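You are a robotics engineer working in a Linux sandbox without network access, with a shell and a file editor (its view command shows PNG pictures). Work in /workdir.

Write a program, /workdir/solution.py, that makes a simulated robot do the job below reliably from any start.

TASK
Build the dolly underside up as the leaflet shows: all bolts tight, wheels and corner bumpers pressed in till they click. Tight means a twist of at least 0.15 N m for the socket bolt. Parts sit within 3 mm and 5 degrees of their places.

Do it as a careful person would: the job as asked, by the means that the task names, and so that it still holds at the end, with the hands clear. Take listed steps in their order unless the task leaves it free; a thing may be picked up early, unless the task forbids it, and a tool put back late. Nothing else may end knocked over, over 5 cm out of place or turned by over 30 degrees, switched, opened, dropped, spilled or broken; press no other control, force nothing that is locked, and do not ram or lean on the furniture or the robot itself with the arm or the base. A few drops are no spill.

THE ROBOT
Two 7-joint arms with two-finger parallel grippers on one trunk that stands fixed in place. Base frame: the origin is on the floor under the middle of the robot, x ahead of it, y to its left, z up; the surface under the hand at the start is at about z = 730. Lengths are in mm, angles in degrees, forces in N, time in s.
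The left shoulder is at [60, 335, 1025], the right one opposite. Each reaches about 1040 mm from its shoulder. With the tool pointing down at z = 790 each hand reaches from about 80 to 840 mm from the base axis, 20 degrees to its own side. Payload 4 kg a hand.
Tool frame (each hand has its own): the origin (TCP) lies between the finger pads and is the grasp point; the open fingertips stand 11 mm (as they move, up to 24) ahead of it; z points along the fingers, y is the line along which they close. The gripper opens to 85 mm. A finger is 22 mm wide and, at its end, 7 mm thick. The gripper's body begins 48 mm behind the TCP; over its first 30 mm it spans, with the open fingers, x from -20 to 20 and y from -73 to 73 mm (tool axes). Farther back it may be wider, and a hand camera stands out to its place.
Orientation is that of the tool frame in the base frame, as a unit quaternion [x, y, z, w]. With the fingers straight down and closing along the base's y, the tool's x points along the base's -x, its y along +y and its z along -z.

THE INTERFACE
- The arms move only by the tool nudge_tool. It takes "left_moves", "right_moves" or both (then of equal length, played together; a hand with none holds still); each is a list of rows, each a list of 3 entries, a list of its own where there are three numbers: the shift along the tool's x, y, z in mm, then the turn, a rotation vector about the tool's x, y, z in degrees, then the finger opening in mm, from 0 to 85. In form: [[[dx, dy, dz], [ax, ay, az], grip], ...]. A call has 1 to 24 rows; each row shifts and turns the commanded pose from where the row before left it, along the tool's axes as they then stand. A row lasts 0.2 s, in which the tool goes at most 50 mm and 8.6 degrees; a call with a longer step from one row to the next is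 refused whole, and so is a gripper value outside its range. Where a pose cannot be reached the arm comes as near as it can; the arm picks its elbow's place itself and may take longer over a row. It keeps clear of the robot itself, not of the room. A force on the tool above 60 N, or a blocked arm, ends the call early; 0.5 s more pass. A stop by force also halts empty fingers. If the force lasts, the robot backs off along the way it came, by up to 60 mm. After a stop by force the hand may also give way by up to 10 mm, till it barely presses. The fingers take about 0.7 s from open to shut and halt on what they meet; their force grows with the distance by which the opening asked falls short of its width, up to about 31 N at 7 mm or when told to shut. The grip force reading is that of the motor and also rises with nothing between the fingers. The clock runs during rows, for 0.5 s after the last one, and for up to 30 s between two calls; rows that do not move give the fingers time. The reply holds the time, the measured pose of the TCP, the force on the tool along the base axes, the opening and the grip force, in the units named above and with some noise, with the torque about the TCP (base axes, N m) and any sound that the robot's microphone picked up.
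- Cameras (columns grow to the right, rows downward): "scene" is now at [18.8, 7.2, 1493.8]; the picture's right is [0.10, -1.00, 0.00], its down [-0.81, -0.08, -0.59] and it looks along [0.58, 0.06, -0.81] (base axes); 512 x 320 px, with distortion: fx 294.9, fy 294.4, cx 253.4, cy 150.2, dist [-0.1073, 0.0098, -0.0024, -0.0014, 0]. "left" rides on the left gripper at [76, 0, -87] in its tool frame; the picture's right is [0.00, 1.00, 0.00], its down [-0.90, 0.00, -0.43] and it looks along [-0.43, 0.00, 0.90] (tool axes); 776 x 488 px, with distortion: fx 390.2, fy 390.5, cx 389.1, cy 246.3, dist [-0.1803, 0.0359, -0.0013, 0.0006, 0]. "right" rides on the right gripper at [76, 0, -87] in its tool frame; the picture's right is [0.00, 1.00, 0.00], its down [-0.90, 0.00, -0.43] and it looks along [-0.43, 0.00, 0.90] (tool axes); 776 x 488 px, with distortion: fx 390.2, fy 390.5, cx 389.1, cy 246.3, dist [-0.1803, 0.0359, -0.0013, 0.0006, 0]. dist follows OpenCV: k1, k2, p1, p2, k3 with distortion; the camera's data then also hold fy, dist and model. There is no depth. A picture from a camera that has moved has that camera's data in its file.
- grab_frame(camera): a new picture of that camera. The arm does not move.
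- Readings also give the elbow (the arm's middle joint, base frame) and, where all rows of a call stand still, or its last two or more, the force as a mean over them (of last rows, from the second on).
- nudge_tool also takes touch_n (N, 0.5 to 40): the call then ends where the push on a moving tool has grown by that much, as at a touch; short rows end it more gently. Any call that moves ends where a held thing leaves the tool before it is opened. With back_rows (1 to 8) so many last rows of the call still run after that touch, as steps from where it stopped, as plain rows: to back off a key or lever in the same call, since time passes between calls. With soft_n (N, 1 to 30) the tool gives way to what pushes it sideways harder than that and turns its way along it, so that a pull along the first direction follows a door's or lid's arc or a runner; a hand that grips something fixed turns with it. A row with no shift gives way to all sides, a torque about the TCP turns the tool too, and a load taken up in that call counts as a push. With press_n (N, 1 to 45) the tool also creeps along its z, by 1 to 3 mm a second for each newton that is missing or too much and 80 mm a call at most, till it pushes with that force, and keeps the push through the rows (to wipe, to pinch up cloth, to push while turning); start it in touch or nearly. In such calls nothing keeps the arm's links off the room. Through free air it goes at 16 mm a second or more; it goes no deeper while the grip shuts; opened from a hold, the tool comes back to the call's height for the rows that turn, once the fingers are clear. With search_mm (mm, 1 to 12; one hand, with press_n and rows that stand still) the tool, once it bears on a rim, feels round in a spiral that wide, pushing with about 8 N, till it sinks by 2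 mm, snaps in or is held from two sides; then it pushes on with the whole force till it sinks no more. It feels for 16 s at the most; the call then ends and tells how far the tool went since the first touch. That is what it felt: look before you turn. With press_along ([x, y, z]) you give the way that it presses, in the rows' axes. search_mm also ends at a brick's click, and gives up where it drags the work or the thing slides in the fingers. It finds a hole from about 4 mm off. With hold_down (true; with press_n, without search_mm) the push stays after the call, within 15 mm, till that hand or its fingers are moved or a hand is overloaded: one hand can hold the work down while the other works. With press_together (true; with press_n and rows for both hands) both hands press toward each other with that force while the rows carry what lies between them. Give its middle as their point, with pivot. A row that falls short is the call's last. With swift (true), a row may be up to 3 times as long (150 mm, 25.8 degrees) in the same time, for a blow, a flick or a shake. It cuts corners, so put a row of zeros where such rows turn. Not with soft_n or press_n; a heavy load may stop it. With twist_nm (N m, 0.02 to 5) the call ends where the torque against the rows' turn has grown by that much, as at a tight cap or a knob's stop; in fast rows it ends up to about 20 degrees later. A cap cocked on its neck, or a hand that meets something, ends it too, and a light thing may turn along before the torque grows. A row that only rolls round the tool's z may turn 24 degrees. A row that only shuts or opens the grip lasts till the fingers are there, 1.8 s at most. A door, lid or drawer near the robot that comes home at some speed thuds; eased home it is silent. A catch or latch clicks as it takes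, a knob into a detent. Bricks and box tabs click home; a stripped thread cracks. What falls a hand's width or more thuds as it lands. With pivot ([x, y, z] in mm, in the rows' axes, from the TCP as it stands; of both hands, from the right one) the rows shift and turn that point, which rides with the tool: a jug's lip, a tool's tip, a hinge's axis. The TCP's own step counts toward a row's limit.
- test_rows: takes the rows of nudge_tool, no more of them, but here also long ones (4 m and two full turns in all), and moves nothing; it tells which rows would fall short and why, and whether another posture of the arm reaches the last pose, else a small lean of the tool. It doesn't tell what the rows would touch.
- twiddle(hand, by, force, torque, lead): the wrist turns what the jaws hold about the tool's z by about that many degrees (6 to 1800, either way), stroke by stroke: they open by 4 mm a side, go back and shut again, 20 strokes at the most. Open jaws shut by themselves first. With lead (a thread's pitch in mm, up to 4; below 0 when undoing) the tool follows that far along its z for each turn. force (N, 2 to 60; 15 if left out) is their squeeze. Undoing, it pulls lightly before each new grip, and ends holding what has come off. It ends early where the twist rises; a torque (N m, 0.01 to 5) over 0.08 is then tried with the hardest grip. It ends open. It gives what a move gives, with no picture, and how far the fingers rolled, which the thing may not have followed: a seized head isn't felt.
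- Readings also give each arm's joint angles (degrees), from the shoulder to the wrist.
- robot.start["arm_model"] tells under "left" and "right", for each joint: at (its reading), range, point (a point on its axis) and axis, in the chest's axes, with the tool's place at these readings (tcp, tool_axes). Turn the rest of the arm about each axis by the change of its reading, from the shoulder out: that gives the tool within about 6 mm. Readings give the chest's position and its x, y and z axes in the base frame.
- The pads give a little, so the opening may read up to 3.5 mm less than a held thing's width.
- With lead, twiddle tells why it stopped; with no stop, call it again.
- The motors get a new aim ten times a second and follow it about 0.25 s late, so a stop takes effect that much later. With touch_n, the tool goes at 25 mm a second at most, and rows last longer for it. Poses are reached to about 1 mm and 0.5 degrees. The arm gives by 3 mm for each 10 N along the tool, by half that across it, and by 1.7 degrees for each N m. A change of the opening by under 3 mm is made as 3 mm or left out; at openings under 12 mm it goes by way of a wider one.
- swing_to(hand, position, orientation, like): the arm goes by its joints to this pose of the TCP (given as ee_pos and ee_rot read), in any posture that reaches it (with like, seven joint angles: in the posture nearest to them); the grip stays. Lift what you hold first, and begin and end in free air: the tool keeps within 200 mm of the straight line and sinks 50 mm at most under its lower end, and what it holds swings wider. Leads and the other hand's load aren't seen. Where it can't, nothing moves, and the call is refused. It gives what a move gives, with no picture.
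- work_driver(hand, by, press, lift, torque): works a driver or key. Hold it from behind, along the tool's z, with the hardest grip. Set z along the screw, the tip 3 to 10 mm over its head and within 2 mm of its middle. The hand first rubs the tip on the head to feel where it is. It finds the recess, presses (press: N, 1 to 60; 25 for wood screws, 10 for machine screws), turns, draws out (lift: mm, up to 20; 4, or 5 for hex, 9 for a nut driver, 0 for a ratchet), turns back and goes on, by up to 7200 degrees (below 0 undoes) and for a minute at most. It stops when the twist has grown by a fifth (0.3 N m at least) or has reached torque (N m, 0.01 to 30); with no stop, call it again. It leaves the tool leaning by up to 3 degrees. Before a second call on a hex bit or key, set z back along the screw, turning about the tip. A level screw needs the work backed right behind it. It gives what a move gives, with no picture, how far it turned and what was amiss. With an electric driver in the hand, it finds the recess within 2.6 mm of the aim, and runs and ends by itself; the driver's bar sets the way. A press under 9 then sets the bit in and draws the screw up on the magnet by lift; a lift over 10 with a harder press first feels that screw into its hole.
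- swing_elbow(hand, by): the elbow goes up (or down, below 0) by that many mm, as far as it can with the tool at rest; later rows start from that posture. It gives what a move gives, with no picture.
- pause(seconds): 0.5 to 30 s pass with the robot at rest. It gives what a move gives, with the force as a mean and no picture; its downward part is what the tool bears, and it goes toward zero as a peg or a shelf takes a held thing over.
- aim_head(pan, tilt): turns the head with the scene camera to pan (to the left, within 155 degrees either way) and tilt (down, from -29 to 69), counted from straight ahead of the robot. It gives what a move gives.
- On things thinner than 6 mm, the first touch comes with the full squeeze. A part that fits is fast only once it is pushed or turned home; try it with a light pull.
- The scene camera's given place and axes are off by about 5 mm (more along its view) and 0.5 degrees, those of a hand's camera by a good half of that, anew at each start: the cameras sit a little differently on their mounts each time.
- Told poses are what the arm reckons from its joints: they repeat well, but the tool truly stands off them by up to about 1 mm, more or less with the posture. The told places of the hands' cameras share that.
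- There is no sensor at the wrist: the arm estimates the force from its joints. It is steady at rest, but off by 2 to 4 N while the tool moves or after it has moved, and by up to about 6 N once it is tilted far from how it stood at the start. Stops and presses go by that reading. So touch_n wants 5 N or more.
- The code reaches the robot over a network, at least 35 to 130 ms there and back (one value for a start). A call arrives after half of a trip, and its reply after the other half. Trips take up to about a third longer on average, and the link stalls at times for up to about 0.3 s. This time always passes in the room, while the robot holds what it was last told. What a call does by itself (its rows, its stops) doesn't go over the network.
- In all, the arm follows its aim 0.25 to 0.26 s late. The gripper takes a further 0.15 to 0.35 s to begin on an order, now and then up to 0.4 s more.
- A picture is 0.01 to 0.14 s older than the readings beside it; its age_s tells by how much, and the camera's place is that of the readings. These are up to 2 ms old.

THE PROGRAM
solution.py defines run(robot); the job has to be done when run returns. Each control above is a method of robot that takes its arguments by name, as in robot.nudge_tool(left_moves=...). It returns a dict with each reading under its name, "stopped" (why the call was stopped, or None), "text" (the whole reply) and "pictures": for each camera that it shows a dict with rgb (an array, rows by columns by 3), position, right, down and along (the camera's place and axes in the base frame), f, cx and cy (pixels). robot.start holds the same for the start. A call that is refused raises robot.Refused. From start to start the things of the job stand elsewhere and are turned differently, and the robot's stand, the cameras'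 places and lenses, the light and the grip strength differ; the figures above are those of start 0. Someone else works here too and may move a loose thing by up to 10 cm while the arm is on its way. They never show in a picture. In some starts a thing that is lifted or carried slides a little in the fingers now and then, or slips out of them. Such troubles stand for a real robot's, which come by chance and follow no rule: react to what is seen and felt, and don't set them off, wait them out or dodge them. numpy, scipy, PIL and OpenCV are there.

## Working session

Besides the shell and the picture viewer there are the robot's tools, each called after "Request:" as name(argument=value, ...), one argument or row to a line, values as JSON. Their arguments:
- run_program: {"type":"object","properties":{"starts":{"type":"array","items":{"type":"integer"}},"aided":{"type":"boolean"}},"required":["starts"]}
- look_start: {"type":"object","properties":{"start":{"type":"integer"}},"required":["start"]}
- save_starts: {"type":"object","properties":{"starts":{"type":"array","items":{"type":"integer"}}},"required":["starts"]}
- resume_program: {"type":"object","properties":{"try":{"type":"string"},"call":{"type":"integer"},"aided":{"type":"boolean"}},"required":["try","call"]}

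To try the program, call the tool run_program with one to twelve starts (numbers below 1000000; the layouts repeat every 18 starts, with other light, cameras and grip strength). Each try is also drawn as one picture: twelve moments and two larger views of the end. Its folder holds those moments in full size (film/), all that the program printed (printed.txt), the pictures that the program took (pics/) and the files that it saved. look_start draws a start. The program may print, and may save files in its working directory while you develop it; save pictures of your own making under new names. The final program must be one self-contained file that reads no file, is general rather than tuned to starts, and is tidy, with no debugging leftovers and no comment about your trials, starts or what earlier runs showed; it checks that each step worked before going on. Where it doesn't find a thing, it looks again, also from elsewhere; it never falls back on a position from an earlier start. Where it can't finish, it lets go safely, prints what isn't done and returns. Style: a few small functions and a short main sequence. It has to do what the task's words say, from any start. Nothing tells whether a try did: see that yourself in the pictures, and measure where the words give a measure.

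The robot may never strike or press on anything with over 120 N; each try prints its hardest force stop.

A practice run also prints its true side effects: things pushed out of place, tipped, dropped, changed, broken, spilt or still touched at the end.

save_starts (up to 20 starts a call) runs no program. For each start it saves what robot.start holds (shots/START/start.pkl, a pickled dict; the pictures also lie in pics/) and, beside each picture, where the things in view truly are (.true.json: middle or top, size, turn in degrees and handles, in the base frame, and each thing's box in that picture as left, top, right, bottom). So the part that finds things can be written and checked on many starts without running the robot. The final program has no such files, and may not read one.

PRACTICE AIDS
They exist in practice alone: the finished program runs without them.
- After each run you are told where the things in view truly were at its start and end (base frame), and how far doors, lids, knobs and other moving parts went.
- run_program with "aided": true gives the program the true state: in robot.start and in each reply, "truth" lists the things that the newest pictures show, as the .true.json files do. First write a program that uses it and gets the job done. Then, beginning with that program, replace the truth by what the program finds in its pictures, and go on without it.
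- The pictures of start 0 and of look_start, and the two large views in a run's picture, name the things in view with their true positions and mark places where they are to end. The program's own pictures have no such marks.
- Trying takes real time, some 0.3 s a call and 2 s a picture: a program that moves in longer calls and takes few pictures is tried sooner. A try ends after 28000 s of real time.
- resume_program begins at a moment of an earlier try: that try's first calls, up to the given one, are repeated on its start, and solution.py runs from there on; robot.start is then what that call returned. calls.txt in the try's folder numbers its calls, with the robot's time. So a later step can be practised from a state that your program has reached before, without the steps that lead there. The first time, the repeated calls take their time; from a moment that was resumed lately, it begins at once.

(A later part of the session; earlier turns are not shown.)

```bash
cd /workdir && cat src/a_geom.py src/b_parts.py src/c_view.py
```

```text
"""Builds the dolly as its leaflet shows: forks, bolts, wheels, then corner bumpers.

Lengths are in mm and angles in degrees. A pose is a 4x4 matrix, in the base frame unless told otherwise.
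"""
import itertools
from collections import namedtuple

import cv2
import numpy as np
from scipy.spatial import ConvexHull
from scipy.spatial.transform import Rotation

X, Y, Z = np.eye(3)
WIDE = 20.0


class Trouble(Exception):
    """A step has not worked; the caller may look again and retry."""


# ---------------------------------------------------------------- geometry

def unit(v):
    return v / np.maximum(np.linalg.norm(v, axis=-1, keepdims=True), 1e-9)


def length(v):
    return np.linalg.norm(v, axis=-1)


def angle(a, b):
    return np.degrees(np.arccos(np.clip(unit(a) @ unit(b), -1, 1)))


def shift(*by):
    pose = np.eye(4)
    pose[:3, 3] = np.ravel(by)
    return pose


def turn(vector):
    pose = np.eye(4)
    pose[:3, :3] = cv2.Rodrigues(np.radians(np.array(vector, float)))[0]
    return pose


def raised(pose, height):
    return shift(height * Z) @ pose


def turn_of(pose):
    return Rotation.from_matrix(pose[..., :3, :3]).as_rotvec(degrees=True)


def frame(origin, z, y=None):
    """The pose at origin with the given z axis and a y axis as near to y as can be."""
    z = unit(np.array(z, float))
    x = unit(np.cross(np.eye(3)[np.argmin(abs(z))] if y is None else y, z))
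    pose = shift(origin)
    pose[:3, :3] = np.c_[x, np.cross(z, x), z]
    return pose


def inverse(pose):
    return np.linalg.inv(pose)


def carry(pose, points):
    return np.asarray(points, float) @ np.swapaxes(pose[..., :3, :3], -1, -2) + (
        pose[:3, 3] if pose.ndim == 2 else pose[..., None, :3, 3])


def nudged(pose, step):
    """The pose shifted by step[:3] and turned about its own origin by step[3:]."""
    out = turn(step[3:]) @ pose
    out[:3, 3] = pose[:3, 3] + step[:3]
    return out


def step_between(a, b):
    return np.r_[b[:3, 3] - a[:3, 3], turn_of(b @ inverse(a))]


def ring(radius, z, centre=(0, 0), corners=32):
    a = np.arange(corners) * 2 * np.pi / corners
    return np.c_[centre[0] + radius * np.cos(a), centre[1] + radius * np.sin(a), np.full(corners, z)]


def box(x, y, z):
    return np.array(list(itertools.product(x, y, z)), float)


def lathe(*profile, centre=(0, 0)):
    return np.vstack([ring(radius, z, centre) for radius, z in profile])


def slab(half_x, half_y, radius, z):
    corners = box((radius - half_x, half_x - radius), (radius - half_y, half_y - radius), z)
    return (corners[:, None] + ring(radius, 0, corners=12)).reshape(-1, 3)


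def rim(points, facing):
    """Edge rows (start, end, two face normals) for the rim of a recess; points run anticlockwise."""
    ends = np.roll(points, -1, 0)
    up = np.tile(facing, (len(points), 1))
    return np.stack([points, ends, up, unit(np.cross(Z, ends - points))], 1)


class Shape:
    """A rigid body made of convex pieces, with the edges that a camera can see of it."""

    def __init__(self, *pieces, rims=()):
        self.corners = np.vstack(pieces)
        self.pieces, self.planes, edges = pieces, [], list(rims)
        bevels = unit(np.delete(box(*[(-1, 0, 1)] * 3), 13, 0))
        for points in pieces:
            hull = ConvexHull(points)
            planes = np.vstack([hull.equations, np.c_[bevels, -(points @ bevels.T).max(0)]])
            self.planes.append(np.unique(planes.round(4), axis=0))
            normals = hull.equations[:, :3]
            edges.append([[*points[np.delete(hull.simplices[i], k)], normals[i], normals[j]]
                          for i, row in enumerate(hull.neighbors) for k, j in enumerate(row)
                          if i < j and normals[i] @ normals[j] < 0.9999])
        self.edges = np.concatenate(edges)
        dots = np.linspace(self.edges[:, 0], self.edges[:, 1], 7).reshape(-1, 3)
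        self.balls = np.pad(dots[np.unique(dots // 6, axis=0, return_index=True)[1]], ((0, 0), (0, 1)))
        self.middle = (self.corners.min(0) + self.corners.max(0)) / 2
        self.radius = length(self.corners - self.middle).max()

    def gaps(self, centres, radii):
        """How far balls stay clear of the body, up to WIDE; below zero where they cut into it."""
        gaps = np.full(len(centres), WIDE)
        for points, planes in zip(self.pieces, self.planes):
            near = np.maximum(points.min(0) - centres, centres - points.max(0)).max(1) - radii < gaps
            gaps[near] = np.minimum(gaps[near], (centres[near] @ planes[:, :3].T + planes[:, 3]).max(1) - radii[near])
        return gaps

    def hides(self, points, eye, grown=-0.15):
        """Which points the body, grown by so much, hides from an eye."""
        hidden = np.zeros(len(points), bool)
        for planes in self.planes:
            near = points @ planes[:, :3].T + planes[:, 3] - grown
            rate = planes[:, :3] @ eye + planes[:, 3] - grown - near
            cut = -near / np.where(abs(rate) < 1e-9, 1e-9, rate)
            enter = np.where(rate < 0, cut, 0).max(1).clip(0)
            hidden |= enter < np.where(rate >= 0, cut, 1).min(1)
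        return hidden

    def outline(self, eye, spacing, creases=True):
        """Points and tangents along the edges seen from an eye in the body's own frame."""
        start, end, first, second = np.moveaxis(self.edges, 1, 0)
        front = [np.sum(normal * (eye - start), 1) > 0 for normal in (first, second)]
        sharp = np.sum(first * second, 1) < (0.5 if creases else -2)
        seen = (front[0] != front[1]) | (front[0] & sharp)
        start, along = start[seen], (end - start)[seen]
        total = np.r_[0, np.cumsum(length(along))]
        marks = np.arange(spacing / 2, total[-1], spacing)
        index = np.searchsorted(total, marks) - 1
        tangents = unit(along[index])
        points = start[index] + tangents * (marks - total[index])[:, None]
        free = ~self.hides(points, eye)
        return points[free], tangents[free]


class Thing:
    """A shape at a pose; blur is how far off that may be."""

    def __init__(self, shape, pose, blur=0.8):
        self.shape, self.pose, self.blur = shape, pose, blur

    @property
    def middle(self):
        return carry(self.pose, self.shape.middle)


def room(poses, balls, things):
    """How far the balls, carried by each pose, stay clear of the things."""
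    centres = carry(np.array(poses), balls[:, :3])
    gaps, radii = np.full(centres.shape[:2], WIDE), np.broadcast_to(balls[:, 3], centres.shape[:2])
    for thing in things:
        corners = carry(thing.pose, thing.shape.corners)
        near = (centres[..., 2] - radii < corners[:, 2].max() + WIDE) & (gaps.min(1) > -3)[:, None]
        near[near] = np.maximum(corners.min(0) - centres[near], centres[near] - corners.max(0)).max(1) < radii[near] + WIDE
        gaps[near] = np.minimum(gaps[near], thing.shape.gaps(carry(inverse(thing.pose), centres[near]), radii[near]))
    return gaps.min(1)


# ---------------------------------------------------------------- what the kit and the hand look like

CORNERS = [(1, -1), (1, 1), (-1, -1), (-1, 1)]
POCKET, PIN, POCKET_DEPTH, PIN_HEIGHT = np.array([58, 86]), np.array([98, 143]), 5, 15
DECK_THICK, MAT_THICK = 18, 12
PLATE, FORK_HOLE, FORK_EARS, EAR_TOP, AXLE_SEAT = 5, 27, -19, 44, 34
HEAD, SHANK, THREAD, PITCH = 8, 16, 7, 1.25


def fork_shape():
    """Origin under the plate's middle, x toward the bolt hole, z up along the ears."""
    def level(xs, ys, z):
        return box(FORK_EARS + np.array(xs), ys, [z])

    pieces, slot = [slab(40.6, 21.8, 2.7, (0, PLATE))], 30
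    for ys in ((11.7, 15.4), (-11.7, -15.4)):
        pieces.append(np.vstack([level((-18.8, 18.8), ys, PLATE), level((-13.8, 13.8), ys, slot)]))
        for s in (1, -1):
            pieces.append(np.vstack([level((4.5 * s, 13.8 * s), ys, slot), level([4.5 * s], ys, EAR_TOP - 3),
                                     level((6 * s, 11 * s), ys, EAR_TOP)]))
    shape = Shape(*pieces, rims=[rim(ring(4.6, PLATE, (FORK_HOLE, 0)), Z)])
    shape.edges = shape.edges[(shape.edges[:, :2, 2] != slot).any(1)]
    return shape


def deck_shape():
    """Origin in the middle of the upper face, y along its length."""
    rims, pins = [], []
    for corner in CORNERS:
        x, y = POCKET * corner
        rims.append(rim(np.array([[x + 22.8 * a, y + 41.8 * b, 0] for a, b in ((1, 1), (-1, 1), (-1, -1), (1, -1))]), Z))
        hole = rim(ring(4, -POCKET_DEPTH, (x, y - FORK_HOLE * corner[1])), Z)
        hole[:, 3] = -Z
        rims.append(hole)
        pins.append(lathe((5, 0), (5, PIN_HEIGHT - 1), (4, PIN_HEIGHT), centre=PIN * corner))
    return Shape(slab(110, 155, 12, (-DECK_THICK, 0)), *pins, rims=rims)


def round_rims(radius, height):
    return [rim(ring(radius, s * height), s * Z) for s in (1, -1)]


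DECK, FORK = deck_shape(), fork_shape()
BOLT = Shape(lathe((6.5, 0), (6.5, HEAD - 0.6), (5.9, HEAD)), lathe((3.9, 0), (3.9, 1 - SHANK), (2.9, -SHANK)))
WHEEL = Shape(lathe((23, -10), (25, -8.2), (25, 8.2), (23, 10)), lathe((3.8, -16.3), (3.8, 16.3)), rims=round_rims(17, 10))
BUMPER = Shape(lathe((16, -8), (18, -6), (18, 6), (16, 8)), rims=round_rims(5, 8))

TABLE_TOP, MAT_TOP = -DECK_THICK - MAT_THICK, -DECK_THICK
TABLE = Shape(box((-240, 500), (-650, 650), (-70, TABLE_TOP)), box((-225, 145), (-450, 450), (TABLE_TOP, MAT_TOP)))
JIG = Shape(box((-122, 122), (-70, 70), (MAT_TOP, -8)), box((-50, 50), (-167, 167), (MAT_TOP, -8)),
            box((-148, 22), (-228.5, -202), (MAT_TOP, -4)), box((79, 111), (-251, -219), (MAT_TOP, 80)),
            box((80, 110), (-282, -188), (75, 108)),
            *[box((x - 11, x + 11), (y, y + 7), (MAT_TOP, -13)) for x in (-140, -68, 4, 76) for y in (363, 400)])
BARE_MAT = box(np.arange(-215, 136, 10), np.arange(-440, 441, 10), [MAT_TOP])
BARE_MAT = BARE_MAT[(abs(BARE_MAT[:, :2]) > (130, 180)).any(1)]
LEAFLET = Shape(np.vstack([box((150, 400), (-300, 230), [TABLE_TOP]), box((220, 400), (-300, 230), [260])]))


def fingertip(opening):
    """How far the fingertips stand ahead of the TCP."""
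    return 57.2 * np.sqrt(1 - ((opening / 2 - 5) / 57.2) ** 2) - 32.9


def chain(start, end, radius, count):
    return np.c_[np.linspace(start, end, count), np.full(count, radius)]


def hand_balls(opening):
    """Balls (x, y, z, radius) that fill the fingers, gripper, cameras and wrist, in the tool frame."""
    y, tip = opening / 2, fingertip(opening)
    knuckle = (54 + opening / 25, -64 - opening / 4)
    side = [chain((x, y + 3.5, tip - 3.5), (x, y + 3.5, tip - 34), 3.5, 7) for x in (-7.5, -2.5, 2.5, 7.5)]
    side += [chain((x, y + 1, tip - 1), (x, y + 6, tip - 1), 1, 2) for x in (-10, 10)]
    side += [chain((x, y + 9, tip - 10), (x, y + 11, tip - 36), 5, 5) for x in (-3, 3)]
    for x in (-7, 7):
        side += [chain((x, y + 21, tip - 48), (x, *knuckle), 12, 5),
                 chain((1.5 * x, y + 7, tip - 46), (1.5 * x, 15, -72), 9, 5)]
    side += [chain((0, 22, -68), (0, 24, -90), 23, 2), chain((35, 30, -150), (52, 30, -150), 20, 2)]
    side = np.vstack(side)
    return np.vstack([side, side * (1, -1, 1, 1), [(0, 0, -70, 22), (52, 0, -150, 20), (80, 0, -95, 25)],
                      chain((0, 0, -118), (0, 0, -330), 45, 7)])


# ---------------------------------------------------------------- pictures

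OPPONENT = np.array([[1 / 3, 1 / 3, 1 / 3], [-0.8, 1.6, -0.8], [0.8, 0, -0.8]], np.float32)
FAINT = 0.04


def sample(image, pixels):
    pixels = pixels.astype(np.float32)
    return cv2.remap(image, pixels[..., 0], pixels[..., 1], cv2.INTER_CUBIC, borderMode=cv2.BORDER_REPLICATE)


class View:
    """A picture with its camera's pose and, from a hand camera, the hand that stands in the way."""

    def __init__(self, picture, arm=None):
        self.rgb, self.mat = picture['rgb'], None
        self.told = self.pose = frame(picture['position'], picture['along'], picture['down'])
        self.matrix = np.array([[picture['f'], 0, picture['cx']], [0, picture['fy'], picture['cy']], [0, 0, 1]])
        self.dist = np.array(picture['dist'], float)
        colours = self.rgb.astype(np.float32) @ OPPONENT.T
        self.colours = np.dstack([cv2.GaussianBlur(colours[..., 0], (0, 0), 0.6),
                                  cv2.GaussianBlur(colours[..., 1:], (0, 0), 1.0)])
        self.free = np.zeros(self.rgb.shape[:2], np.uint8)
        self.free[3:-3, 3:-3] = 1
        if arm:
            self.pose = self.told @ arm.lens_error
            self.tool = self.told @ inverse(arm.lens)
            self.opening = arm.opening
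            for *centre, radius in hand_balls(arm.opening):
                centre = carry(self.tool, centre)
                if (centre - self.eye) @ self.pose[:3, 2] > 50:
                    spot = self.pixels(centre).astype(int).tolist()
                    cv2.circle(self.free, spot, int((radius + 1.2) / self.grain(centre)) + 1, 0, -1)

    @property
    def eye(self):
        return self.pose[:3, 3]

    def grain(self, point):
        """The size of a pixel at that point."""
        return length(point - self.eye) / self.matrix[0, 0]

    def pixels(self, points):
        local = (points - self.eye) @ self.pose[:3, :3]
        x, y = (local[..., i] / np.maximum(local[..., 2], 1) for i in (0, 1))
        square = np.minimum(x * x + y * y, 3)
        k1, k2, p1, p2, k3 = self.dist
        bend = 1 + square * (k1 + square * (k2 + square * k3))
        bent = np.stack([x * bend + 2 * p1 * x * y + p2 * (square + 2 * x * x),
                         y * bend + 2 * p2 * x * y + p1 * (square + 2 * y * y)], -1)
        return bent * np.diag(self.matrix)[:2] + self.matrix[:2, 2]

    def shows(self, pixels):
        u, v = np.moveaxis(np.clip(pixels, 0, np.array(self.free.shape[::-1]) - 1).astype(int), -1, 0)
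        return self.free[v, u] > 0

    def sees(self, points):
        return self.shows(self.pixels(points)) & ((points - self.eye) @ self.pose[:3, 2] > 30)

    def logs(self, pixels):
        return np.log((sample(self.colours, pixels) @ np.linalg.inv(OPPONENT).T).clip(0) + 6)

    def tinted(self, pixels, colour):
        """Which pixels pass a test of lightness, redness and blueness, all reckoned against the mat."""
        logs = self.logs(pixels) - self.mat
        return colour(logs.mean(-1), logs[..., 0] - logs[..., 1], logs[..., 2] - logs[..., 1])

    def edges(self, pixels, normals, reach):
        """For each pixel, the places along its normal where the colour changes, and how surely it does."""
        offsets = np.arange(-reach - 1, reach + 1.1, 0.5)
        lines = pixels[:, None] + offsets[:, None] * normals[:, None]
        colours = sum(sample(self.colours, lines + side * normals[:, None, ::-1] * (1, -1)) for side in (-1, 0, 1)) / 3
        change = length(colours[:, 2:] - colours[:, :-2])
        before, here, after = change[:, :-2], change[:, 1:-1], change[:, 2:]
        places = offsets[2:-2] + 0.25 * (before - after) / np.minimum(before - 2 * here + after, -1e-6)
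        peaks = (here > before) & (here >= after) & self.shows(lines[:, 2:-2])
        return np.where(peaks, places, 0), peaks * here ** 2 / (here ** 2 + (FAINT * (colours[:, 2:-2, 0] + 20)) ** 2)

    def outline(self, shape, pose, others=(), spacing=3):
        """The shape's edge points in sight (in its own frame), with their pixels and normals in the picture."""
        spacing = max(spacing * self.grain(carry(pose, shape.middle)), shape.radius / 80)
        points, tangents = shape.outline(carry(inverse(pose), self.eye), spacing)
        placed = carry(pose, points)
        pixels = self.pixels(placed)
        seen = self.sees(placed)
        for other in others:
            back = inverse(other.pose)
            seen[seen] = ~other.shape.hides(carry(back, placed[seen]), carry(back, self.eye), other.blur)
        along = unit(self.pixels(carry(pose, points + tangents / 5)) - pixels)
        return points[seen], pixels[seen], along[seen, ::-1] * (1, -1)


def fit(shape, views, model, slack, reach, others=()):
    """Lays the shape's edges on those in the views.

    model(step, view) gives the shape's pose, slack how far each entry of step may be from zero, and reach how
    far off (mm) the edges may lie. Returns the step and the share of the outline that the views bear out.
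    """
    step = np.zeros(len(slack))
    for narrowing in (1, 0.6, 0.3, 0.1, 0):
        rates, places, surenesses, widths = [], [], [], []
        for view in views:
            pose = model(step, view)
            points, pixels, normals = view.outline(shape, pose, others)
            if len(points):
                width = min(1.5 + narrowing * reach / view.grain(carry(pose, points).mean(0)), 14)
                found = view.edges(pixels, normals, 14 * narrowing + 2)
                moved = [view.pixels(carry(model(step + tiny, view), points)) for tiny in np.eye(len(step)) / 100]
                rates.append(100 * np.sum((moved - pixels) * normals, -1).T)
                places.append(found[0]), surenesses.append(found[1]), widths.append(np.full(len(points), width))
        if sum(map(len, rates)) < 12:
            return step, 0
        rates, places, surenesses, widths = map(np.concatenate, (rates, places, surenesses, widths))
        change, stiffness = np.zeros(len(step)), np.diag(1 / np.square(slack))
        for share in (0.8, 0.7, 0.6, 0.5, 0.4):
            support = surenesses * np.exp(-0.5 * ((places - (rates @ change)[:, None]) / (share * widths[:, None])) ** 2)
            weighted = rates.T * support.max(1) / (share * widths) ** 2 / 4
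            nearest = places[np.arange(len(places)), support.argmax(1)]
            change = np.linalg.solve(weighted @ rates + stiffness, weighted @ nearest - stiffness @ step)
        step += change
    return step, support.max(1).mean()


def locate(shape, pose, views, slack, others=(), axes=np.eye(4)):
    """The shape's pose as the views show it, and how well it fits.

    slack tells how far that may be from the given pose: in mm along, and in degrees about, the axes.
    """
    middle = inverse(axes) @ pose @ shift(shape.middle)

    def model(step, _):
        return axes @ nudged(middle, step) @ shift(-shape.middle)

    step, match = fit(shape, views, model, slack, min(max(slack[:3]) + max(slack[3:]) / 10, 8), others)
    return model(step, None), match
```

```bash
cd /workdir && cat src/d_arm.py src/e_kinds.py
```

```text
# ---------------------------------------------------------------- arms

DOWN = turn(180 * Y)
SWIVELS = np.array([30, 20, 40, 10, 50])
PARKED_ARM = Shape(box((50, 500), (-120, 120), (1000, 1480)))


def spin(axis, angles):
    return Rotation.from_rotvec(np.reshape(angles, (-1, 1)) * axis).as_matrix().reshape(np.shape(angles) + (3, 3))


def wrap(degrees):
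    return (degrees + 180) % 360 - 180


def glide(start, end, extra_turn=0):
    """Poses from start to end, close together: the TCP goes straight while the tool leans over and rolls evenly."""
    axis = np.cross(start[:3, 2], end[:3, 2])
    lean = unit(axis) * angle(start[:3, 2], end[:3, 2])
    roll = turn_of(inverse(turn(lean) @ start) @ end)[2] + extra_turn
    way = step_between(start, end)[:3]
    count = 3 * int(0.999 + max(length(way) / 44, length(np.r_[lean, roll]) / 16))
    return [nudged(start, np.r_[way, lean] * share) @ turn(Z * roll * share) for share in np.linspace(0, 1, count + 1)]


class Arm:
    """One arm with its gripper and camera."""

    def __init__(self, robot, side):
        self.robot, self.side, self.sign = robot, side, 1 if side == 'left' else -1
        model = robot.start['arm_model'][side]
        joints = np.array(model['point'] + [model['tcp']]) + robot.start['chest position']
        self.shoulder, self.links = joints[1], length(np.diff(joints[1::2], axis=0))
        self.limits = np.array(model['range'])
        self.clicks = 0
        self.note(robot.start)
        self.grip = min(self.opening, 85)
        self.lens = inverse(self.pose) @ View(robot.start['pictures'][side]).told
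        self.lens_error, self.mat, self.load = np.eye(4), None, None
        self.parking = shift(400, 500 * self.sign, 1030) @ turn(40 * self.sign * Z) @ DOWN
        self.other_arm = Thing(PARKED_ARM, shift(-500 * self.sign * Y))

    def note(self, reply):
        self.pose = shift(reply[self.side + '_ee_pos'])
        self.pose[:3, :3] = Rotation.from_quat(reply[self.side + '_ee_rot']).as_matrix()
        self.opening = reply[self.side + '_grip_width']
        self.joints = np.array(reply[self.side + '_joint angles'])
        self.clicks += any(sound in reply['text'] for sound in ('snap', 'click'))
        return reply

    def look(self):
        view = View(self.robot.grab_frame(camera=self.side)['pictures'][self.side], self)
        self.pose = view.tool
        return view

    def postures(self, poses):
        """The joint angles that reach each pose, one set for every swivel of the elbow."""
        upper, fore, hand = self.links
        poses = np.asarray(poses)[..., None, :, :]
        wrist = poses[..., :3, 3] - hand * poses[..., :3, 2] - self.shoulder
        span = length(wrist)[..., None].clip(abs(upper - fore) + 1, upper + fore - 0.01)
        ahead = unit(wrist)
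        left = unit(np.cross(Z, ahead))
        swivel = np.radians(SWIVELS)[:, None]
        along = (upper ** 2 - fore ** 2 + span ** 2) / (2 * span)
        elbow = along * ahead + np.sqrt(upper ** 2 - along ** 2) * (
            np.cos(swivel) * np.cross(ahead, left) + np.sin(swivel) * self.sign * left)
        link, angles = np.eye(3), []
        for direction in (elbow, ahead * span - elbow, poses[..., :3, 2]):
            local = np.einsum('...ji,...j->...i', link, unit(direction))
            angles += [np.arctan2(local[..., 1], local[..., 0]), np.arccos(local[..., 2].clip(-1, 1))]
            link = link @ spin(Z, angles[-2]) @ spin(Y, angles[-1])
        local = np.einsum('...ji,...j->...i', link, -poses[..., :3, 0])
        joints = np.degrees(np.stack(angles + [np.arctan2(local[..., 1], local[..., 0])], -1))
        return joints * (-self.sign, 1, self.sign, 1, self.sign, 1, self.sign)

    def posture(self, poses):
        """The easiest joint angles for each pose, and by how many degrees they keep from any end or straight joint."""
        joints = self.postures(poses)
        gaps = np.minimum(joints - self.limits[:, 0], self.limits[:, 1] - joints)
        gaps = np.minimum(gaps.min(-1), np.minimum(joints[..., 3] - 12, joints[..., 5] - 5)) - abs(SWIVELS - 30) / 4
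        best = np.minimum(gaps, 25).argmax(-1)[..., None, None]
        return np.take_along_axis(joints, best, -2)[..., 0, :], gaps.max(-1)

    def rows(self, poses, stride=45, turning=8.4):
        rows, start = [], self.pose
        for pose in poses:
            step = inverse(start) @ pose
            count = int(0.999 + max(length(step[:3, 3]) / stride, length(turn_of(step)) / turning))
            part = turn_of(step) / max(count, 1)
            rows += [[(turn(-i * part)[:3, :3] @ step[:3, 3] / count).tolist(), part.tolist(), float(self.grip)]
                     for i in range(count)]
            start = pose
        return rows

    def still(self, count=1):
        return [[[0, 0, 0], [0, 0, 0], float(self.grip)]] * count

    def nudge(self, rows, **options):
        return self.note(self.robot.nudge_tool(**{self.side + '_moves': rows}, **options))

    def follow(self, *poses, stride=45):
        rows = self.rows(poses, stride) + self.still()
        for first in range(0, len(rows), 24):
            stopped = self.nudge(rows[first:first + 24])['stopped']
            if stopped:
                raise Trouble(stopped)

    def feel(self, goal, force=10):
        """Goes gently toward a goal till something pushes back, and tells how far short it is left."""
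        self.nudge(self.rows([goal], 4)[:23] + self.still(), touch_n=force)
        return length(step_between(self.pose, goal)[:3])

    def press(self, force, *way, **options):
        """Presses straight down, sliding along the way if one is given."""
        rows = self.rows(way) + self.still(4)
        self.nudge(self.still(20 - len(rows)) + rows, press_n=force, press_along=(-self.pose[2, :3]).tolist(), **options)

    def can_follow(self, poses):
        rows = self.rows(poses[::-1][::len(poses) // 20 + 1][::-1], 1000, 90) + self.still()
        return 'fall short' not in self.robot.test_rows(**{self.side + '_moves': rows})['text']

    def swing(self, pose):
        """Goes by the joints to an easy posture for the pose. The robot may need a few tries to find a way."""
        for like in [self.posture(pose)[0]] * 3 + list(self.postures(pose)[:3]):
            try:
                return self.note(self.robot.swing_to(
                    hand=self.side, position=pose[:3, 3].tolist(), like=like.tolist(),
                    orientation=Rotation.from_matrix(pose[:3, :3]).as_quat().tolist()))
            except self.robot.Refused as refusal:
                trouble = Trouble(refusal)
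        raise trouble

        self.grip = opening
        self.nudge(self.still())

    def holds_something(self):
        return self.opening > max(self.grip + 1, 4)

    def at(self, pose):
        miss = step_between(self.pose, pose)
        return length(miss[:3]) < 8 and length(miss[3:]) < 3

    def in_reach(self, pose):
        """The pose, drawn toward the shoulder if the elbow would be nearly straight there."""
        wrist = pose[:3, 3] - self.links[2] * pose[:3, 2] - self.shoulder
        excess = length(wrist[:2]) - np.sqrt(max((self.links[:2].sum() - 12) ** 2 - wrist[2] ** 2, 0))
        return shift(-max(excess, 0) * unit(wrist * (1, 1, 0))) @ pose

    def route(self, goal, height, farthest):
        """Three legs at a height: back to x = farthest, across with the roll that the wrist has room for, and out."""
        start, end = (raised(pose, height - pose[2, 3]) for pose in (self.pose, goal))
        first, last = (shift(min(farthest - pose[0, 3], 0) * X) @ pose for pose in (start, end))
        rolls = self.postures(glide(first, last))[:, 0, 6]
        missing = self.posture(goal)[0][6] - self.joints[6] - wrap(np.diff(rolls)).sum()
        legs = glide(start, first), glide(first, last, 360 * self.sign * round(missing / 360)), glide(last, end)
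        return [[self.in_reach(pose) for pose in leg] for leg in legs]


# ---------------------------------------------------------------- the four kinds of part

Hold = namedtuple('Hold', 'pose width flaw')


def headings(*leans):
    """Turns: each lean (a rotation vector) at so many headings."""
    return np.array([turn(Z * 360 * i / count) @ turn(lean) for lean, count in leans for i in range(count)])


def holds(point, width, leans, offsets, depths, turns, flaw=0):
    """Poses of a part in the tool frame, with the tool leaning and a point of the part offset and so deep on the pads."""
    return [Hold(shift(x, 0, fingertip(width) - depth) @ turn((180 + lean) * Y) @ turned @ shift(-np.array(point)),
                 width, flaw + abs(x) / 7 + (max(depths) - depth) / 3)
            for lean in leans for x in offsets for depth in depths for turned in turns]


def face_holds(radius, width):
    """Holds on the two faces of a disc, so far from its axis."""
    return holds((radius, 0, 0), width, [0], (-5, 0, 5), [7, 3], [turn(90 * X) @ turn(90 * Z)], 3)


class Kind:
    """What the program knows of one kind of part.

    name, shape  what it is called and looks like
    colour       its test of lightness, redness and blueness against the mat
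    sure, match  the least sureness that counts as seeing it loose, and the least fit in the hand or at its seat
    rests        ways it may lie, the usual ones first
    spins        turns that leave it unchanged
    holds        ways to grip it
    tumbles      ways to set it down so that it falls over, or lies handier than before
    fuss         the cost of each degree of a steep lean of the tool when picking it up
    seat         its place on the deck at a corner
    entry, push  how far it goes in, and with what force
    stands       ways it may stand at its seat before it is made fast
    play, tilt   how far it may then stand proud, and lean
    """
    match, fuss, tilt = 0.45, 0, 12

    def __init__(self, **facts):
        vars(self).update(facts)
        self.holds = [hold for hold in self.holds if self.fits_between_fingers(hold)]

    def fits_between_fingers(self, hold):
        balls = hand_balls(hold.width + 3)
        return self.shape.gaps(carry(inverse(hold.pose), balls[:, :3]), balls[:, 3]).min() > 0


AS_IT_IS, BOTH_ENDS, ACROSS = headings((0 * X, 1)), headings((0 * X, 2)), headings((0 * X, 4))[1::2]
ROUND, BOTH_FACES = headings((0 * X, 24)), headings((0 * X, 24), (180 * X, 24))
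DISC_RESTS = [headings((0 * X, 1), (25 * X, 8), (50 * X, 12), (85 * X, 12))]
FORKS = Kind(
    name='fork', shape=FORK, sure=0.52, spins=AS_IT_IS, entry=POCKET_DEPTH, push=10, play=2.5, tilt=2.2,
    colour=lambda light, red, blue: (red + blue > 0.075) & (abs(red - blue + 0.03) < 0.1) & (light > -0.8),
    rests=[headings((0 * X, 30)),
           headings((99 * X, 20), (-99 * X, 20), (-104 * Y, 20), (139 * Y, 20), (25 * Y, 20), (-25 * Y, 20))],
    holds=holds((FORK_EARS, 0, 28), 31, range(-70, 71, 10), [0], [13, 10], BOTH_ENDS)
    + holds((FORK_EARS, 0, 33), 27, (-55, -45, -35, 35, 45, 55), [0], [12], ACROSS, 2)
    + holds((0, 0, PLATE / 2), 44, range(45, 316, 15), (-8, 8), [7], AS_IT_IS, 4),
    tumbles=[25 * Y, -25 * Y, -104 * Y, 99 * X, -99 * X],
    stands=[np.eye(4), shift(5 * Z)] + [shift(2.5 * Z) @ turn(lean) for lean in (6.5 * X, -6.5 * X, 3.5 * Y, -3.5 * Y)],
    seat=lambda corner: shift(*POCKET * corner, -POCKET_DEPTH) @ turn(-90 * corner[1] * Z))
BOLTS = Kind(
    name='bolt', shape=BOLT, sure=0.66, match=0.58, spins=ROUND, fuss=0.2, entry=SHANK - THREAD, push=8, play=4.5, tilt=30,
    colour=lambda light, red, blue: (light < -1) & (red < 0.3),
    rests=[headings((79 * X, 20), (45 * X, 10), (120 * X, 12), (180 * X, 1)),
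           headings((25 * X, 10), (60 * X, 16), (100 * X, 16), (140 * X, 12))],
    holds=holds((0, 0, HEAD / 2), 13, range(-65, 66, 10), (-7.5, -6, -3, 0, 3, 6, 7.5), [4.5, 3.2], AS_IT_IS)
    + holds((0, 0, HEAD / 2), 13, np.outer((-1, 1), range(80, 141, 15)).flat, (-6, 0, 6), [4], AS_IT_IS)
    + holds((0, 0, -11), 8, range(75, 286, 15), (-4, 0, 4), [6, 2.5], AS_IT_IS)
    + holds((0, 0, -4), 26, [0], (-9, -5, 0, 5, 9), [4], headings((79 * Y, 18)), 2),
    tumbles=[120 * X, 45 * X],
    stands=[shift(-depth * Z) for depth in (0, THREAD / 2, THREAD)]
    + list(shift(-THREAD * Z) @ headings((22 * X, 8)) @ shift(THREAD * Z)),
    seat=lambda corner: FORKS.seat(corner) @ shift(FORK_HOLE, 0, PLATE + THREAD))
WHEELS = Kind(
    name='wheel', shape=WHEEL, sure=0.75, spins=BOTH_FACES, entry=EAR_TOP - AXLE_SEAT + 24, push=10, play=8,
    colour=lambda light, red, blue: red > 0.55, rests=DISC_RESTS,
    holds=holds((0, 0, 0), 50, range(-90, 91, 15), (-4, 0, 4), [8], AS_IT_IS) + face_holds(18, 20),
    tumbles=[30 * X, 60 * X],
    stands=[np.eye(4), shift(4 * Y)],
    seat=lambda corner: FORKS.seat(corner) @ shift(FORK_EARS, 0, AXLE_SEAT) @ turn(90 * X))
BUMPERS = Kind(
    name='bumper', shape=BUMPER, sure=0.7, spins=BOTH_FACES, entry=PIN_HEIGHT, push=16, play=9,
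    colour=lambda light, red, blue: blue < -0.45, rests=DISC_RESTS,
    holds=holds((0, 0, 0), 34, range(-90, 91, 15), (-6, 0, 6), [5.5, 3], AS_IT_IS) + face_holds(11, 16),
    tumbles=[30 * X, 60 * X],
    stands=[shift(height * Z) for height in (0, 4, 8)],
    seat=lambda corner: shift(*PIN * corner, 8))
KINDS = [FORKS, BOLTS, WHEELS, BUMPERS]
```

```bash
cd /workdir && cat src/f_find.py src/g_bench.py
```

```text
# ---------------------------------------------------------------- finding the parts

def ground_level(points):
    """The height of the deck, mat or table under points given in the deck's frame."""
    on_mat = (abs(points[..., :2] - (-40, 0)) < (185, 450)).all(-1)
    return np.select([(abs(points[..., :2]) < (110, 155)).all(-1), on_mat], [0, MAT_TOP], TABLE_TOP)


def laid(shape, rest, spot):
    """The pose of a shape that lies on a spot, turned by rest."""
    pose = shift(spot) @ rest @ shift(-shape.middle)
    return raised(pose, spot[2] - carry(pose, shape.corners)[:, 2].min())


def settled(shape, pose, deck, views):
    """The pose slid along the line of sight till the shape just rests on the mat or table, if it nearly does."""
    corners = carry(inverse(deck) @ pose, shape.corners)
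    gap = 0.2 + TABLE.gaps(corners, np.zeros(len(corners))).min()
    sight = sum(unit(view.eye - pose[:3, 3]) for view in views)
    return shift(-gap * sight / sight[2]) @ pose if -4 < gap < (0 if shape is WHEEL else 3) else pose


def colour_map(kind, deck, views):
    """Places on the table and, for each, the share of the views that show the kind's colour there."""
    places = box(np.arange(-234, 231, 3), np.arange(-570, 571, 3), [0]).reshape(155, -1, 3)
    places[..., 2] = levels = ground_level(places)
    placed = carry(raised(deck, 7), places)
    hits, looks = np.zeros(levels.shape), np.full(levels.shape, 0.5)
    for view in views:
        pixels = view.pixels(placed)
        seen = cv2.erode(view.sees(placed).astype(np.uint8), np.ones((3, 3))) > 0
        hits += seen & view.tinted(pixels, kind.colour)
        looks += seen
    hits[LEAFLET.gaps(places.reshape(-1, 3), np.zeros(levels.size)).reshape(levels.shape) < 3] = 0
    return carry(deck, places), cv2.GaussianBlur(hits / looks, (0, 0), kind.shape.radius / 9)


def edge_maps(view, spot, reach, tolerance):
    """Round a spot of the picture, how surely an edge of each of six directions lies within the tolerance."""
    half, grown = int(1.3 * reach / view.grain(spot)), 2 * round(tolerance / view.grain(spot) / 2) + 1
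    corner = view.pixels(spot).round() - half
    pixels = corner + np.moveaxis(np.indices((2 * half, 2 * half))[::-1], 0, -1)
    colours = sample(view.colours, pixels)
    down, right = np.gradient(colours, axis=(0, 1)) / (colours[..., :1] + 20)
    changes = np.array([length(np.cos(a) * right + np.sin(a) * down) for a in np.arange(6) * np.pi / 6], np.float32)
    maps = changes ** 2 / (changes ** 2 + FAINT ** 2) * (changes / changes.max(0).clip(1e-6)) ** 8
    maps = np.where(view.shows(pixels), maps, 0.2)
    return corner, np.array([cv2.dilate(m, np.ones((grown, grown))) for m in maps])


def guesses(shape, rests, spot, views, count):
    """The ways of lying near a spot whose outlines agree best with the views."""
    step = 1 + shape.radius / 25
    offsets = box(np.arange(-7, 8) * step, np.arange(-7, 8) * step, (-1, 3.5, 8))
    maps = [edge_maps(view, spot, shape.radius + 12 * step, 1.3 * step) for view in views]
    rated = []
    for rest in rests:
        pose, scores, total = laid(shape, rest, spot), 0, 1
        for view, (corner, image) in zip(views, maps):
            _, pixels, normals = view.outline(shape, pose, spacing=shape.radius / 12 / view.grain(spot))
            moves = view.pixels(spot + offsets) - view.pixels(spot)
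            u, v = np.clip(pixels + moves[:, None] - corner + 0.5, 0, image.shape[1] - 1).astype(int).T
            directions = np.round(np.arctan2(normals[:, 1], normals[:, 0]) * 6 / np.pi).astype(int) % 6
            scores, total = scores + image[directions[:, None], v, u].sum(0), total + len(pixels)
        rated.append((scores.max() / total, shift(offsets[scores.argmax()]) @ pose))
    return [pose for _, pose in sorted(rated, key=lambda entry: -entry[0])[:count]]


def colour_match(kind, pose, views, others):
    """The share of the outline that is in sight and has the kind's colour on just one side."""
    borders, total = 0, 5
    for view in views:
        _, pixels, normals = view.outline(kind.shape, pose, others)
        total += len(view.outline(kind.shape, pose)[0])
        if len(pixels):
            sides = view.tinted(np.array([pixels + 2.5 * normals, pixels - 2.5 * normals]), kind.colour)
            borders += np.logical_xor(*sides).sum()
    return borders / total


def nearest_views(views, spot):
    return sorted((view for view in views if view.sees(spot)), key=lambda view: view.grain(spot))[:4]


def surest(findings):
    return max(findings, key=lambda finding: finding[0])


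def recognise(kind, guess, deck, views, others):
    """How sure it is that a part lies about as guessed, and that part."""
    pose, match = locate(kind.shape, guess, views, (4, 4, 4, 12, 12, 12), others)
    overlap = max(-room([pose], kind.shape.balls, others)[0] - 1.5, 0)
    sureness = match + colour_match(kind, pose, views, others) / 2 - overlap / 20
    return sureness, Thing(kind.shape, settled(kind.shape, pose, deck, views))


def identify(kind, spot, deck, views, others):
    """How sure it is that a part lies near a spot, and that part."""
    views = nearest_views(views, spot + 8 * Z)
    found = [(0, None)]
    for rests in kind.rests if len(views) > 1 else []:
        found += [recognise(kind, guess, deck, views, others) for guess in guesses(kind.shape, rests, spot, views[:3], 4)]
        sureness, part = surest(found)
        if sureness < 0.3:
            break
        found.append(recognise(kind, part.pose, deck, views, others))
        if sureness > kind.sure + 0.2:
            break
    return surest(found)


def search(kind, count, deck, views, others):
    """Up to so many parts of a kind that the views show beside the other things."""
    places, shares = colour_map(kind, deck, views)
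    for other in others:
        gaps = other.shape.gaps(carry(inverse(other.pose), places.reshape(-1, 3) + 7 * Z), np.zeros(shares.size))
        shares[gaps.reshape(shares.shape) < (15 if other.shape is WHEEL else 2)] = 0
    found = []
    for _ in range(14):
        if shares.max() < 0.12 or sum(sureness > kind.sure + 0.12 for sureness, _ in found) >= count:
            break
        spot = places.reshape(-1, 3)[shares.argmax()]
        sureness, part = identify(kind, spot, deck, views, others)
        shares[length(places - spot) < kind.shape.radius * 0.7 + 6] = 0
        if sureness > kind.sure and all(length(other.middle - part.middle) > 8 for other in others if other.shape is kind.shape):
            found = [entry for entry in found if entry[0] > sureness or length(entry[1].middle - part.middle) > kind.shape.radius / 2]
            if all(length(other.middle - part.middle) > kind.shape.radius / 2 for _, other in found):
                found.append((sureness, part))
            shares[length(places - part.middle) < kind.shape.radius + 4] = 0
    return [part for _, part in sorted(found, key=lambda entry: -entry[0])[:count]]


# ---------------------------------------------------------------- the bench and the way across it

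DECK_LEVEL = 760
TRUNK = Thing(Shape(box((-200, 130), (-420, 420), (600, 1150))), np.eye(4))
STATIONS = [(25, 370, 185, 60, -5), (-25, 370, 200, 90, -5), (-80, 420, 170, 110, 25), (-100, 190, 205, 0, 10),
            (-110, 50, 180, 0, -5), (-70, 0, 130, 0, -30), (-40, 70, 140, 75, 25), (-20, 20, 160, 160, 25)]


def find_deck(view):
    """A first guess of the deck's pose from the head camera: four light pockets in a dark face."""
    def grid(half):
        return np.stack(np.meshgrid(*[np.arange(-half, half + 1, 4)] * 2, [0], indexing='ij'), -1)[:, :, 0]

    ground, best = grid(500) + (600, 0, DECK_LEVEL), (-np.inf,)
    light = np.log(np.maximum(sample(view.colours, view.pixels(ground))[..., 0], 0) + 15)
    for yaw in range(-45, 46, 3):
        spots = abs(carry(turn(-yaw * Z), grid(200)))[..., :2]
        pockets, face = (abs(spots - POCKET) < (22, 41)).all(-1), (spots < (106, 150)).all(-1)
        pattern = ((pockets - pockets.sum() / face.sum()) * face).astype(np.float32)
        scores = cv2.matchTemplate(light, pattern, cv2.TM_CCORR) / np.square(pattern).sum()
        if scores.max() > best[0]:
            best = scores.max(), shift(ground.reshape(-1, 3)[np.ravel_multi_index(
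                np.unravel_index(scores.argmax(), scores.shape), ground.shape[:2])] + (200, 200, 0)) @ turn(yaw * Z)
    if best[0] < 0.4:
        raise Trouble('the deck is not in sight')
    return best[1]


def calibrate(arm, deck, views):
    """Finds how the arm's camera sits on its mount, corrects the views by that, and gives the deck's pose."""
    def model(step, view):
        return view.pose @ inverse(view.pose @ nudged(np.eye(4), step[6:])) @ nudged(deck, step[:6])

    error = arm.lens_error
    for reach in (16, 6, 2):
        step, match = fit(DECK, views[3:], model, [20, 20, 0.02, 0.02, 0.02, 5, 3, 3, 6, 0.4, 0.4, 0.4], reach)
        deck, error = nudged(deck, step[:6]), error @ nudged(np.eye(4), step[6:])
        for view in views:
            view.pose = view.told @ error
    if match < 0.35:
        raise Trouble('the deck was not recognised')
    arm.lens_error = error
    return deck


class Bench:
    """The arms, and what is known to stand on the table."""

    def __init__(self, robot):
        self.robot, self.arms = robot, [Arm(robot, side) for side in ('left', 'right')]
        self.deck, self.loose, self.fitted, self.done = None, [], {}, set()
        self.last_grasp, self.bad_grasps = np.eye(4), []

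    def to_do(self):
        return [step for step in itertools.product(KINDS, CORNERS) if step not in self.done]

    def fixtures(self, *shapes):
        return [Thing(shape, self.deck.pose) for shape in shapes]

    def parts(self, *without):
        return [thing for thing in self.loose + list(self.fitted.values()) if thing not in without]

    def obstacles(self, *without):
        return self.fixtures(TABLE, LEAFLET, DECK, JIG) + [TRUNK] + self.parts(*without)

    def screens(self, spot, *without):
        """The things that may hide what lies at a spot."""
        return self.fixtures(JIG) + [thing for thing in self.parts(*without) if length(thing.middle - spot) < 170]

    def seat(self, kind, corner):
        return self.deck.pose @ kind.seat(corner)

    def clicks(self):
        return sum(arm.clicks for arm in self.arms)

    def park(self, arm):
        """Takes an arm aside, and turns its shoulder back if a reach across has flipped it."""
        if not arm.at(arm.parking):
            self.move(arm, arm.parking)
            if arm.joints[1] < 5:
                arm.swing(arm.parking)

    def travel(self, arm, goal, *near):
        """Takes the tool to a goal, with the other arm out of the way."""
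        for other in self.arms:
            if other is not arm:
                self.park(other)
        self.move(arm, goal, *near)

    def free_route(self, arm, goal, near):
        """The route that keeps best clear of everything while it stays low and direct."""
        balls = hand_balls(max(arm.grip, arm.opening))
        if arm.load:
            dots = arm.load.shape.balls
            balls = np.vstack([balls, np.c_[carry(arm.load.pose, dots[:, :3]), dots[:, 3]]])
        table, leaflet, *things = self.obstacles(*near)
        best = np.inf, None
        for detour, rise, back in sorted((rise / 20 + back / 50, rise, back) for rise in range(0, 200, 15) for back in (0, 130)):
            if detour < best[0]:
                legs = arm.route(goal, max(arm.pose[2, 3], goal[2, 3]) + rise, self.deck.pose[0, 3] + 20 if back else np.inf)
                flaw = detour + sum(max(wanted - room(sum(legs, []), balls, group).min(), 0)
                                    for group, wanted in (([table, arm.other_arm] + things, 10), ([leaflet], 10), (near, 4)))
                best = min(best, (flaw, legs), key=lambda entry: entry[0])
        return [pose for leg in best[1] for pose in leg[::3]] + [goal]

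    def move(self, arm, goal, *near):
        """Goes by a free route, or high up by the joints where the arm can't follow that."""
        route = self.free_route(arm, goal, near)
        if arm.can_follow(route):
            arm.follow(*route)
        if not arm.at(goal):
            deck = self.deck.pose
            back, _, out = arm.route(goal, max(arm.pose[2, 3], goal[2, 3], deck[2, 3] + 200), deck[0, 3] - 20)
            arm.follow(*back[::3])
            arm.swing(out[0])
            arm.follow(*out[::3], goal)

    def look(self, arm):
        """A picture from the arm's camera, with the colour that the mat has in it."""
        view, spots = arm.look(), carry(self.deck.pose, BARE_MAT)
        spots = spots[view.sees(spots)]
        if len(spots) > 60 or arm.mat is None:
            arm.mat = np.median(view.logs(view.pixels(spots[None]))[0], 0)
        view.mat = arm.mat
        return view

    def tour(self, arm, stations, jitter=0):
        """Pictures from stations over the deck: place (mirrored for the right arm), heading and lean."""
        views, arm.grip = [], 85
        for x, y, z, heading, lean in stations:
            goal = self.deck.pose @ shift(x - jitter, (y + jitter) * arm.sign, z) @ turn(heading * arm.sign * Z) @ DOWN @ turn(lean * Y)
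            goal = arm.in_reach(goal)
            if arm.posture(goal)[1] > 3:
                self.travel(arm, goal)
                views.append(self.look(arm))
        return views

    def first_tour(self):
        """Finds the deck and calibrates both hand cameras on it; gives the pictures taken on the way."""
        for arm in self.arms:
            arm.swing(arm.parking)
        self.deck = Thing(DECK, find_deck(View(self.robot.grab_frame(camera='scene')['pictures']['scene'])))
        views, decks = [], []
        for arm in self.arms:
            seen = self.tour(arm, STATIONS)
            self.deck.pose = calibrate(arm, self.deck.pose, seen)
            views += seen
            decks.append(self.deck.pose)
        self.deck.pose = nudged(decks[0], step_between(*decks) / 2)
        return views

    def set_up(self):
        """Finds the deck and the parts; where that fails it looks again, with the head aimed elsewhere."""
        for pan in (0, 15, -15, 0):
            try:
                return self.take_stock(self.first_tour())
            except Trouble as trouble:
                print('Looking again:', trouble)
                self.robot.aim_head(pan=pan, tilt=50)
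        raise Trouble('the deck was not found')

    def survey(self, jitter):
        return [view for arm in self.arms for view in self.tour(arm, STATIONS[:7], jitter)]

    def seated(self, kind, corner, views):
        """The part's pose if the views show it in its seat, home or not yet, else None."""
        seat = self.seat(kind, corner)
        others = self.screens(seat[:3, 3], self.fitted.get((kind, corner))) + [Thing(DECK, self.deck.pose, -1)]
        fits = [locate(kind.shape, seat @ stand, views, (2, 2, 2, 3, 3, 3), others) for stand in kind.stands]
        pose, match = max(fits, key=lambda entry: entry[1] * (length(step_between(seat, entry[0])[:3]) < 12))
        miss, lean = step_between(seat, pose), angle(seat[:3, 2], pose[:3, 2])
        if match > kind.match and length(miss[:2]) < 4.5 + lean / 10 and miss[2] < kind.play and lean < kind.tilt:
            return pose

    def take_stock(self, views):
        self.loose = []
        for kind in (WHEELS, BUMPERS, FORKS, BOLTS):
            missing = sum((kind, corner) not in self.fitted for corner in CORNERS)
            if missing:
                self.loose += search(kind, missing, self.deck.pose, views, self.fixtures(JIG, DECK) + self.parts())
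```

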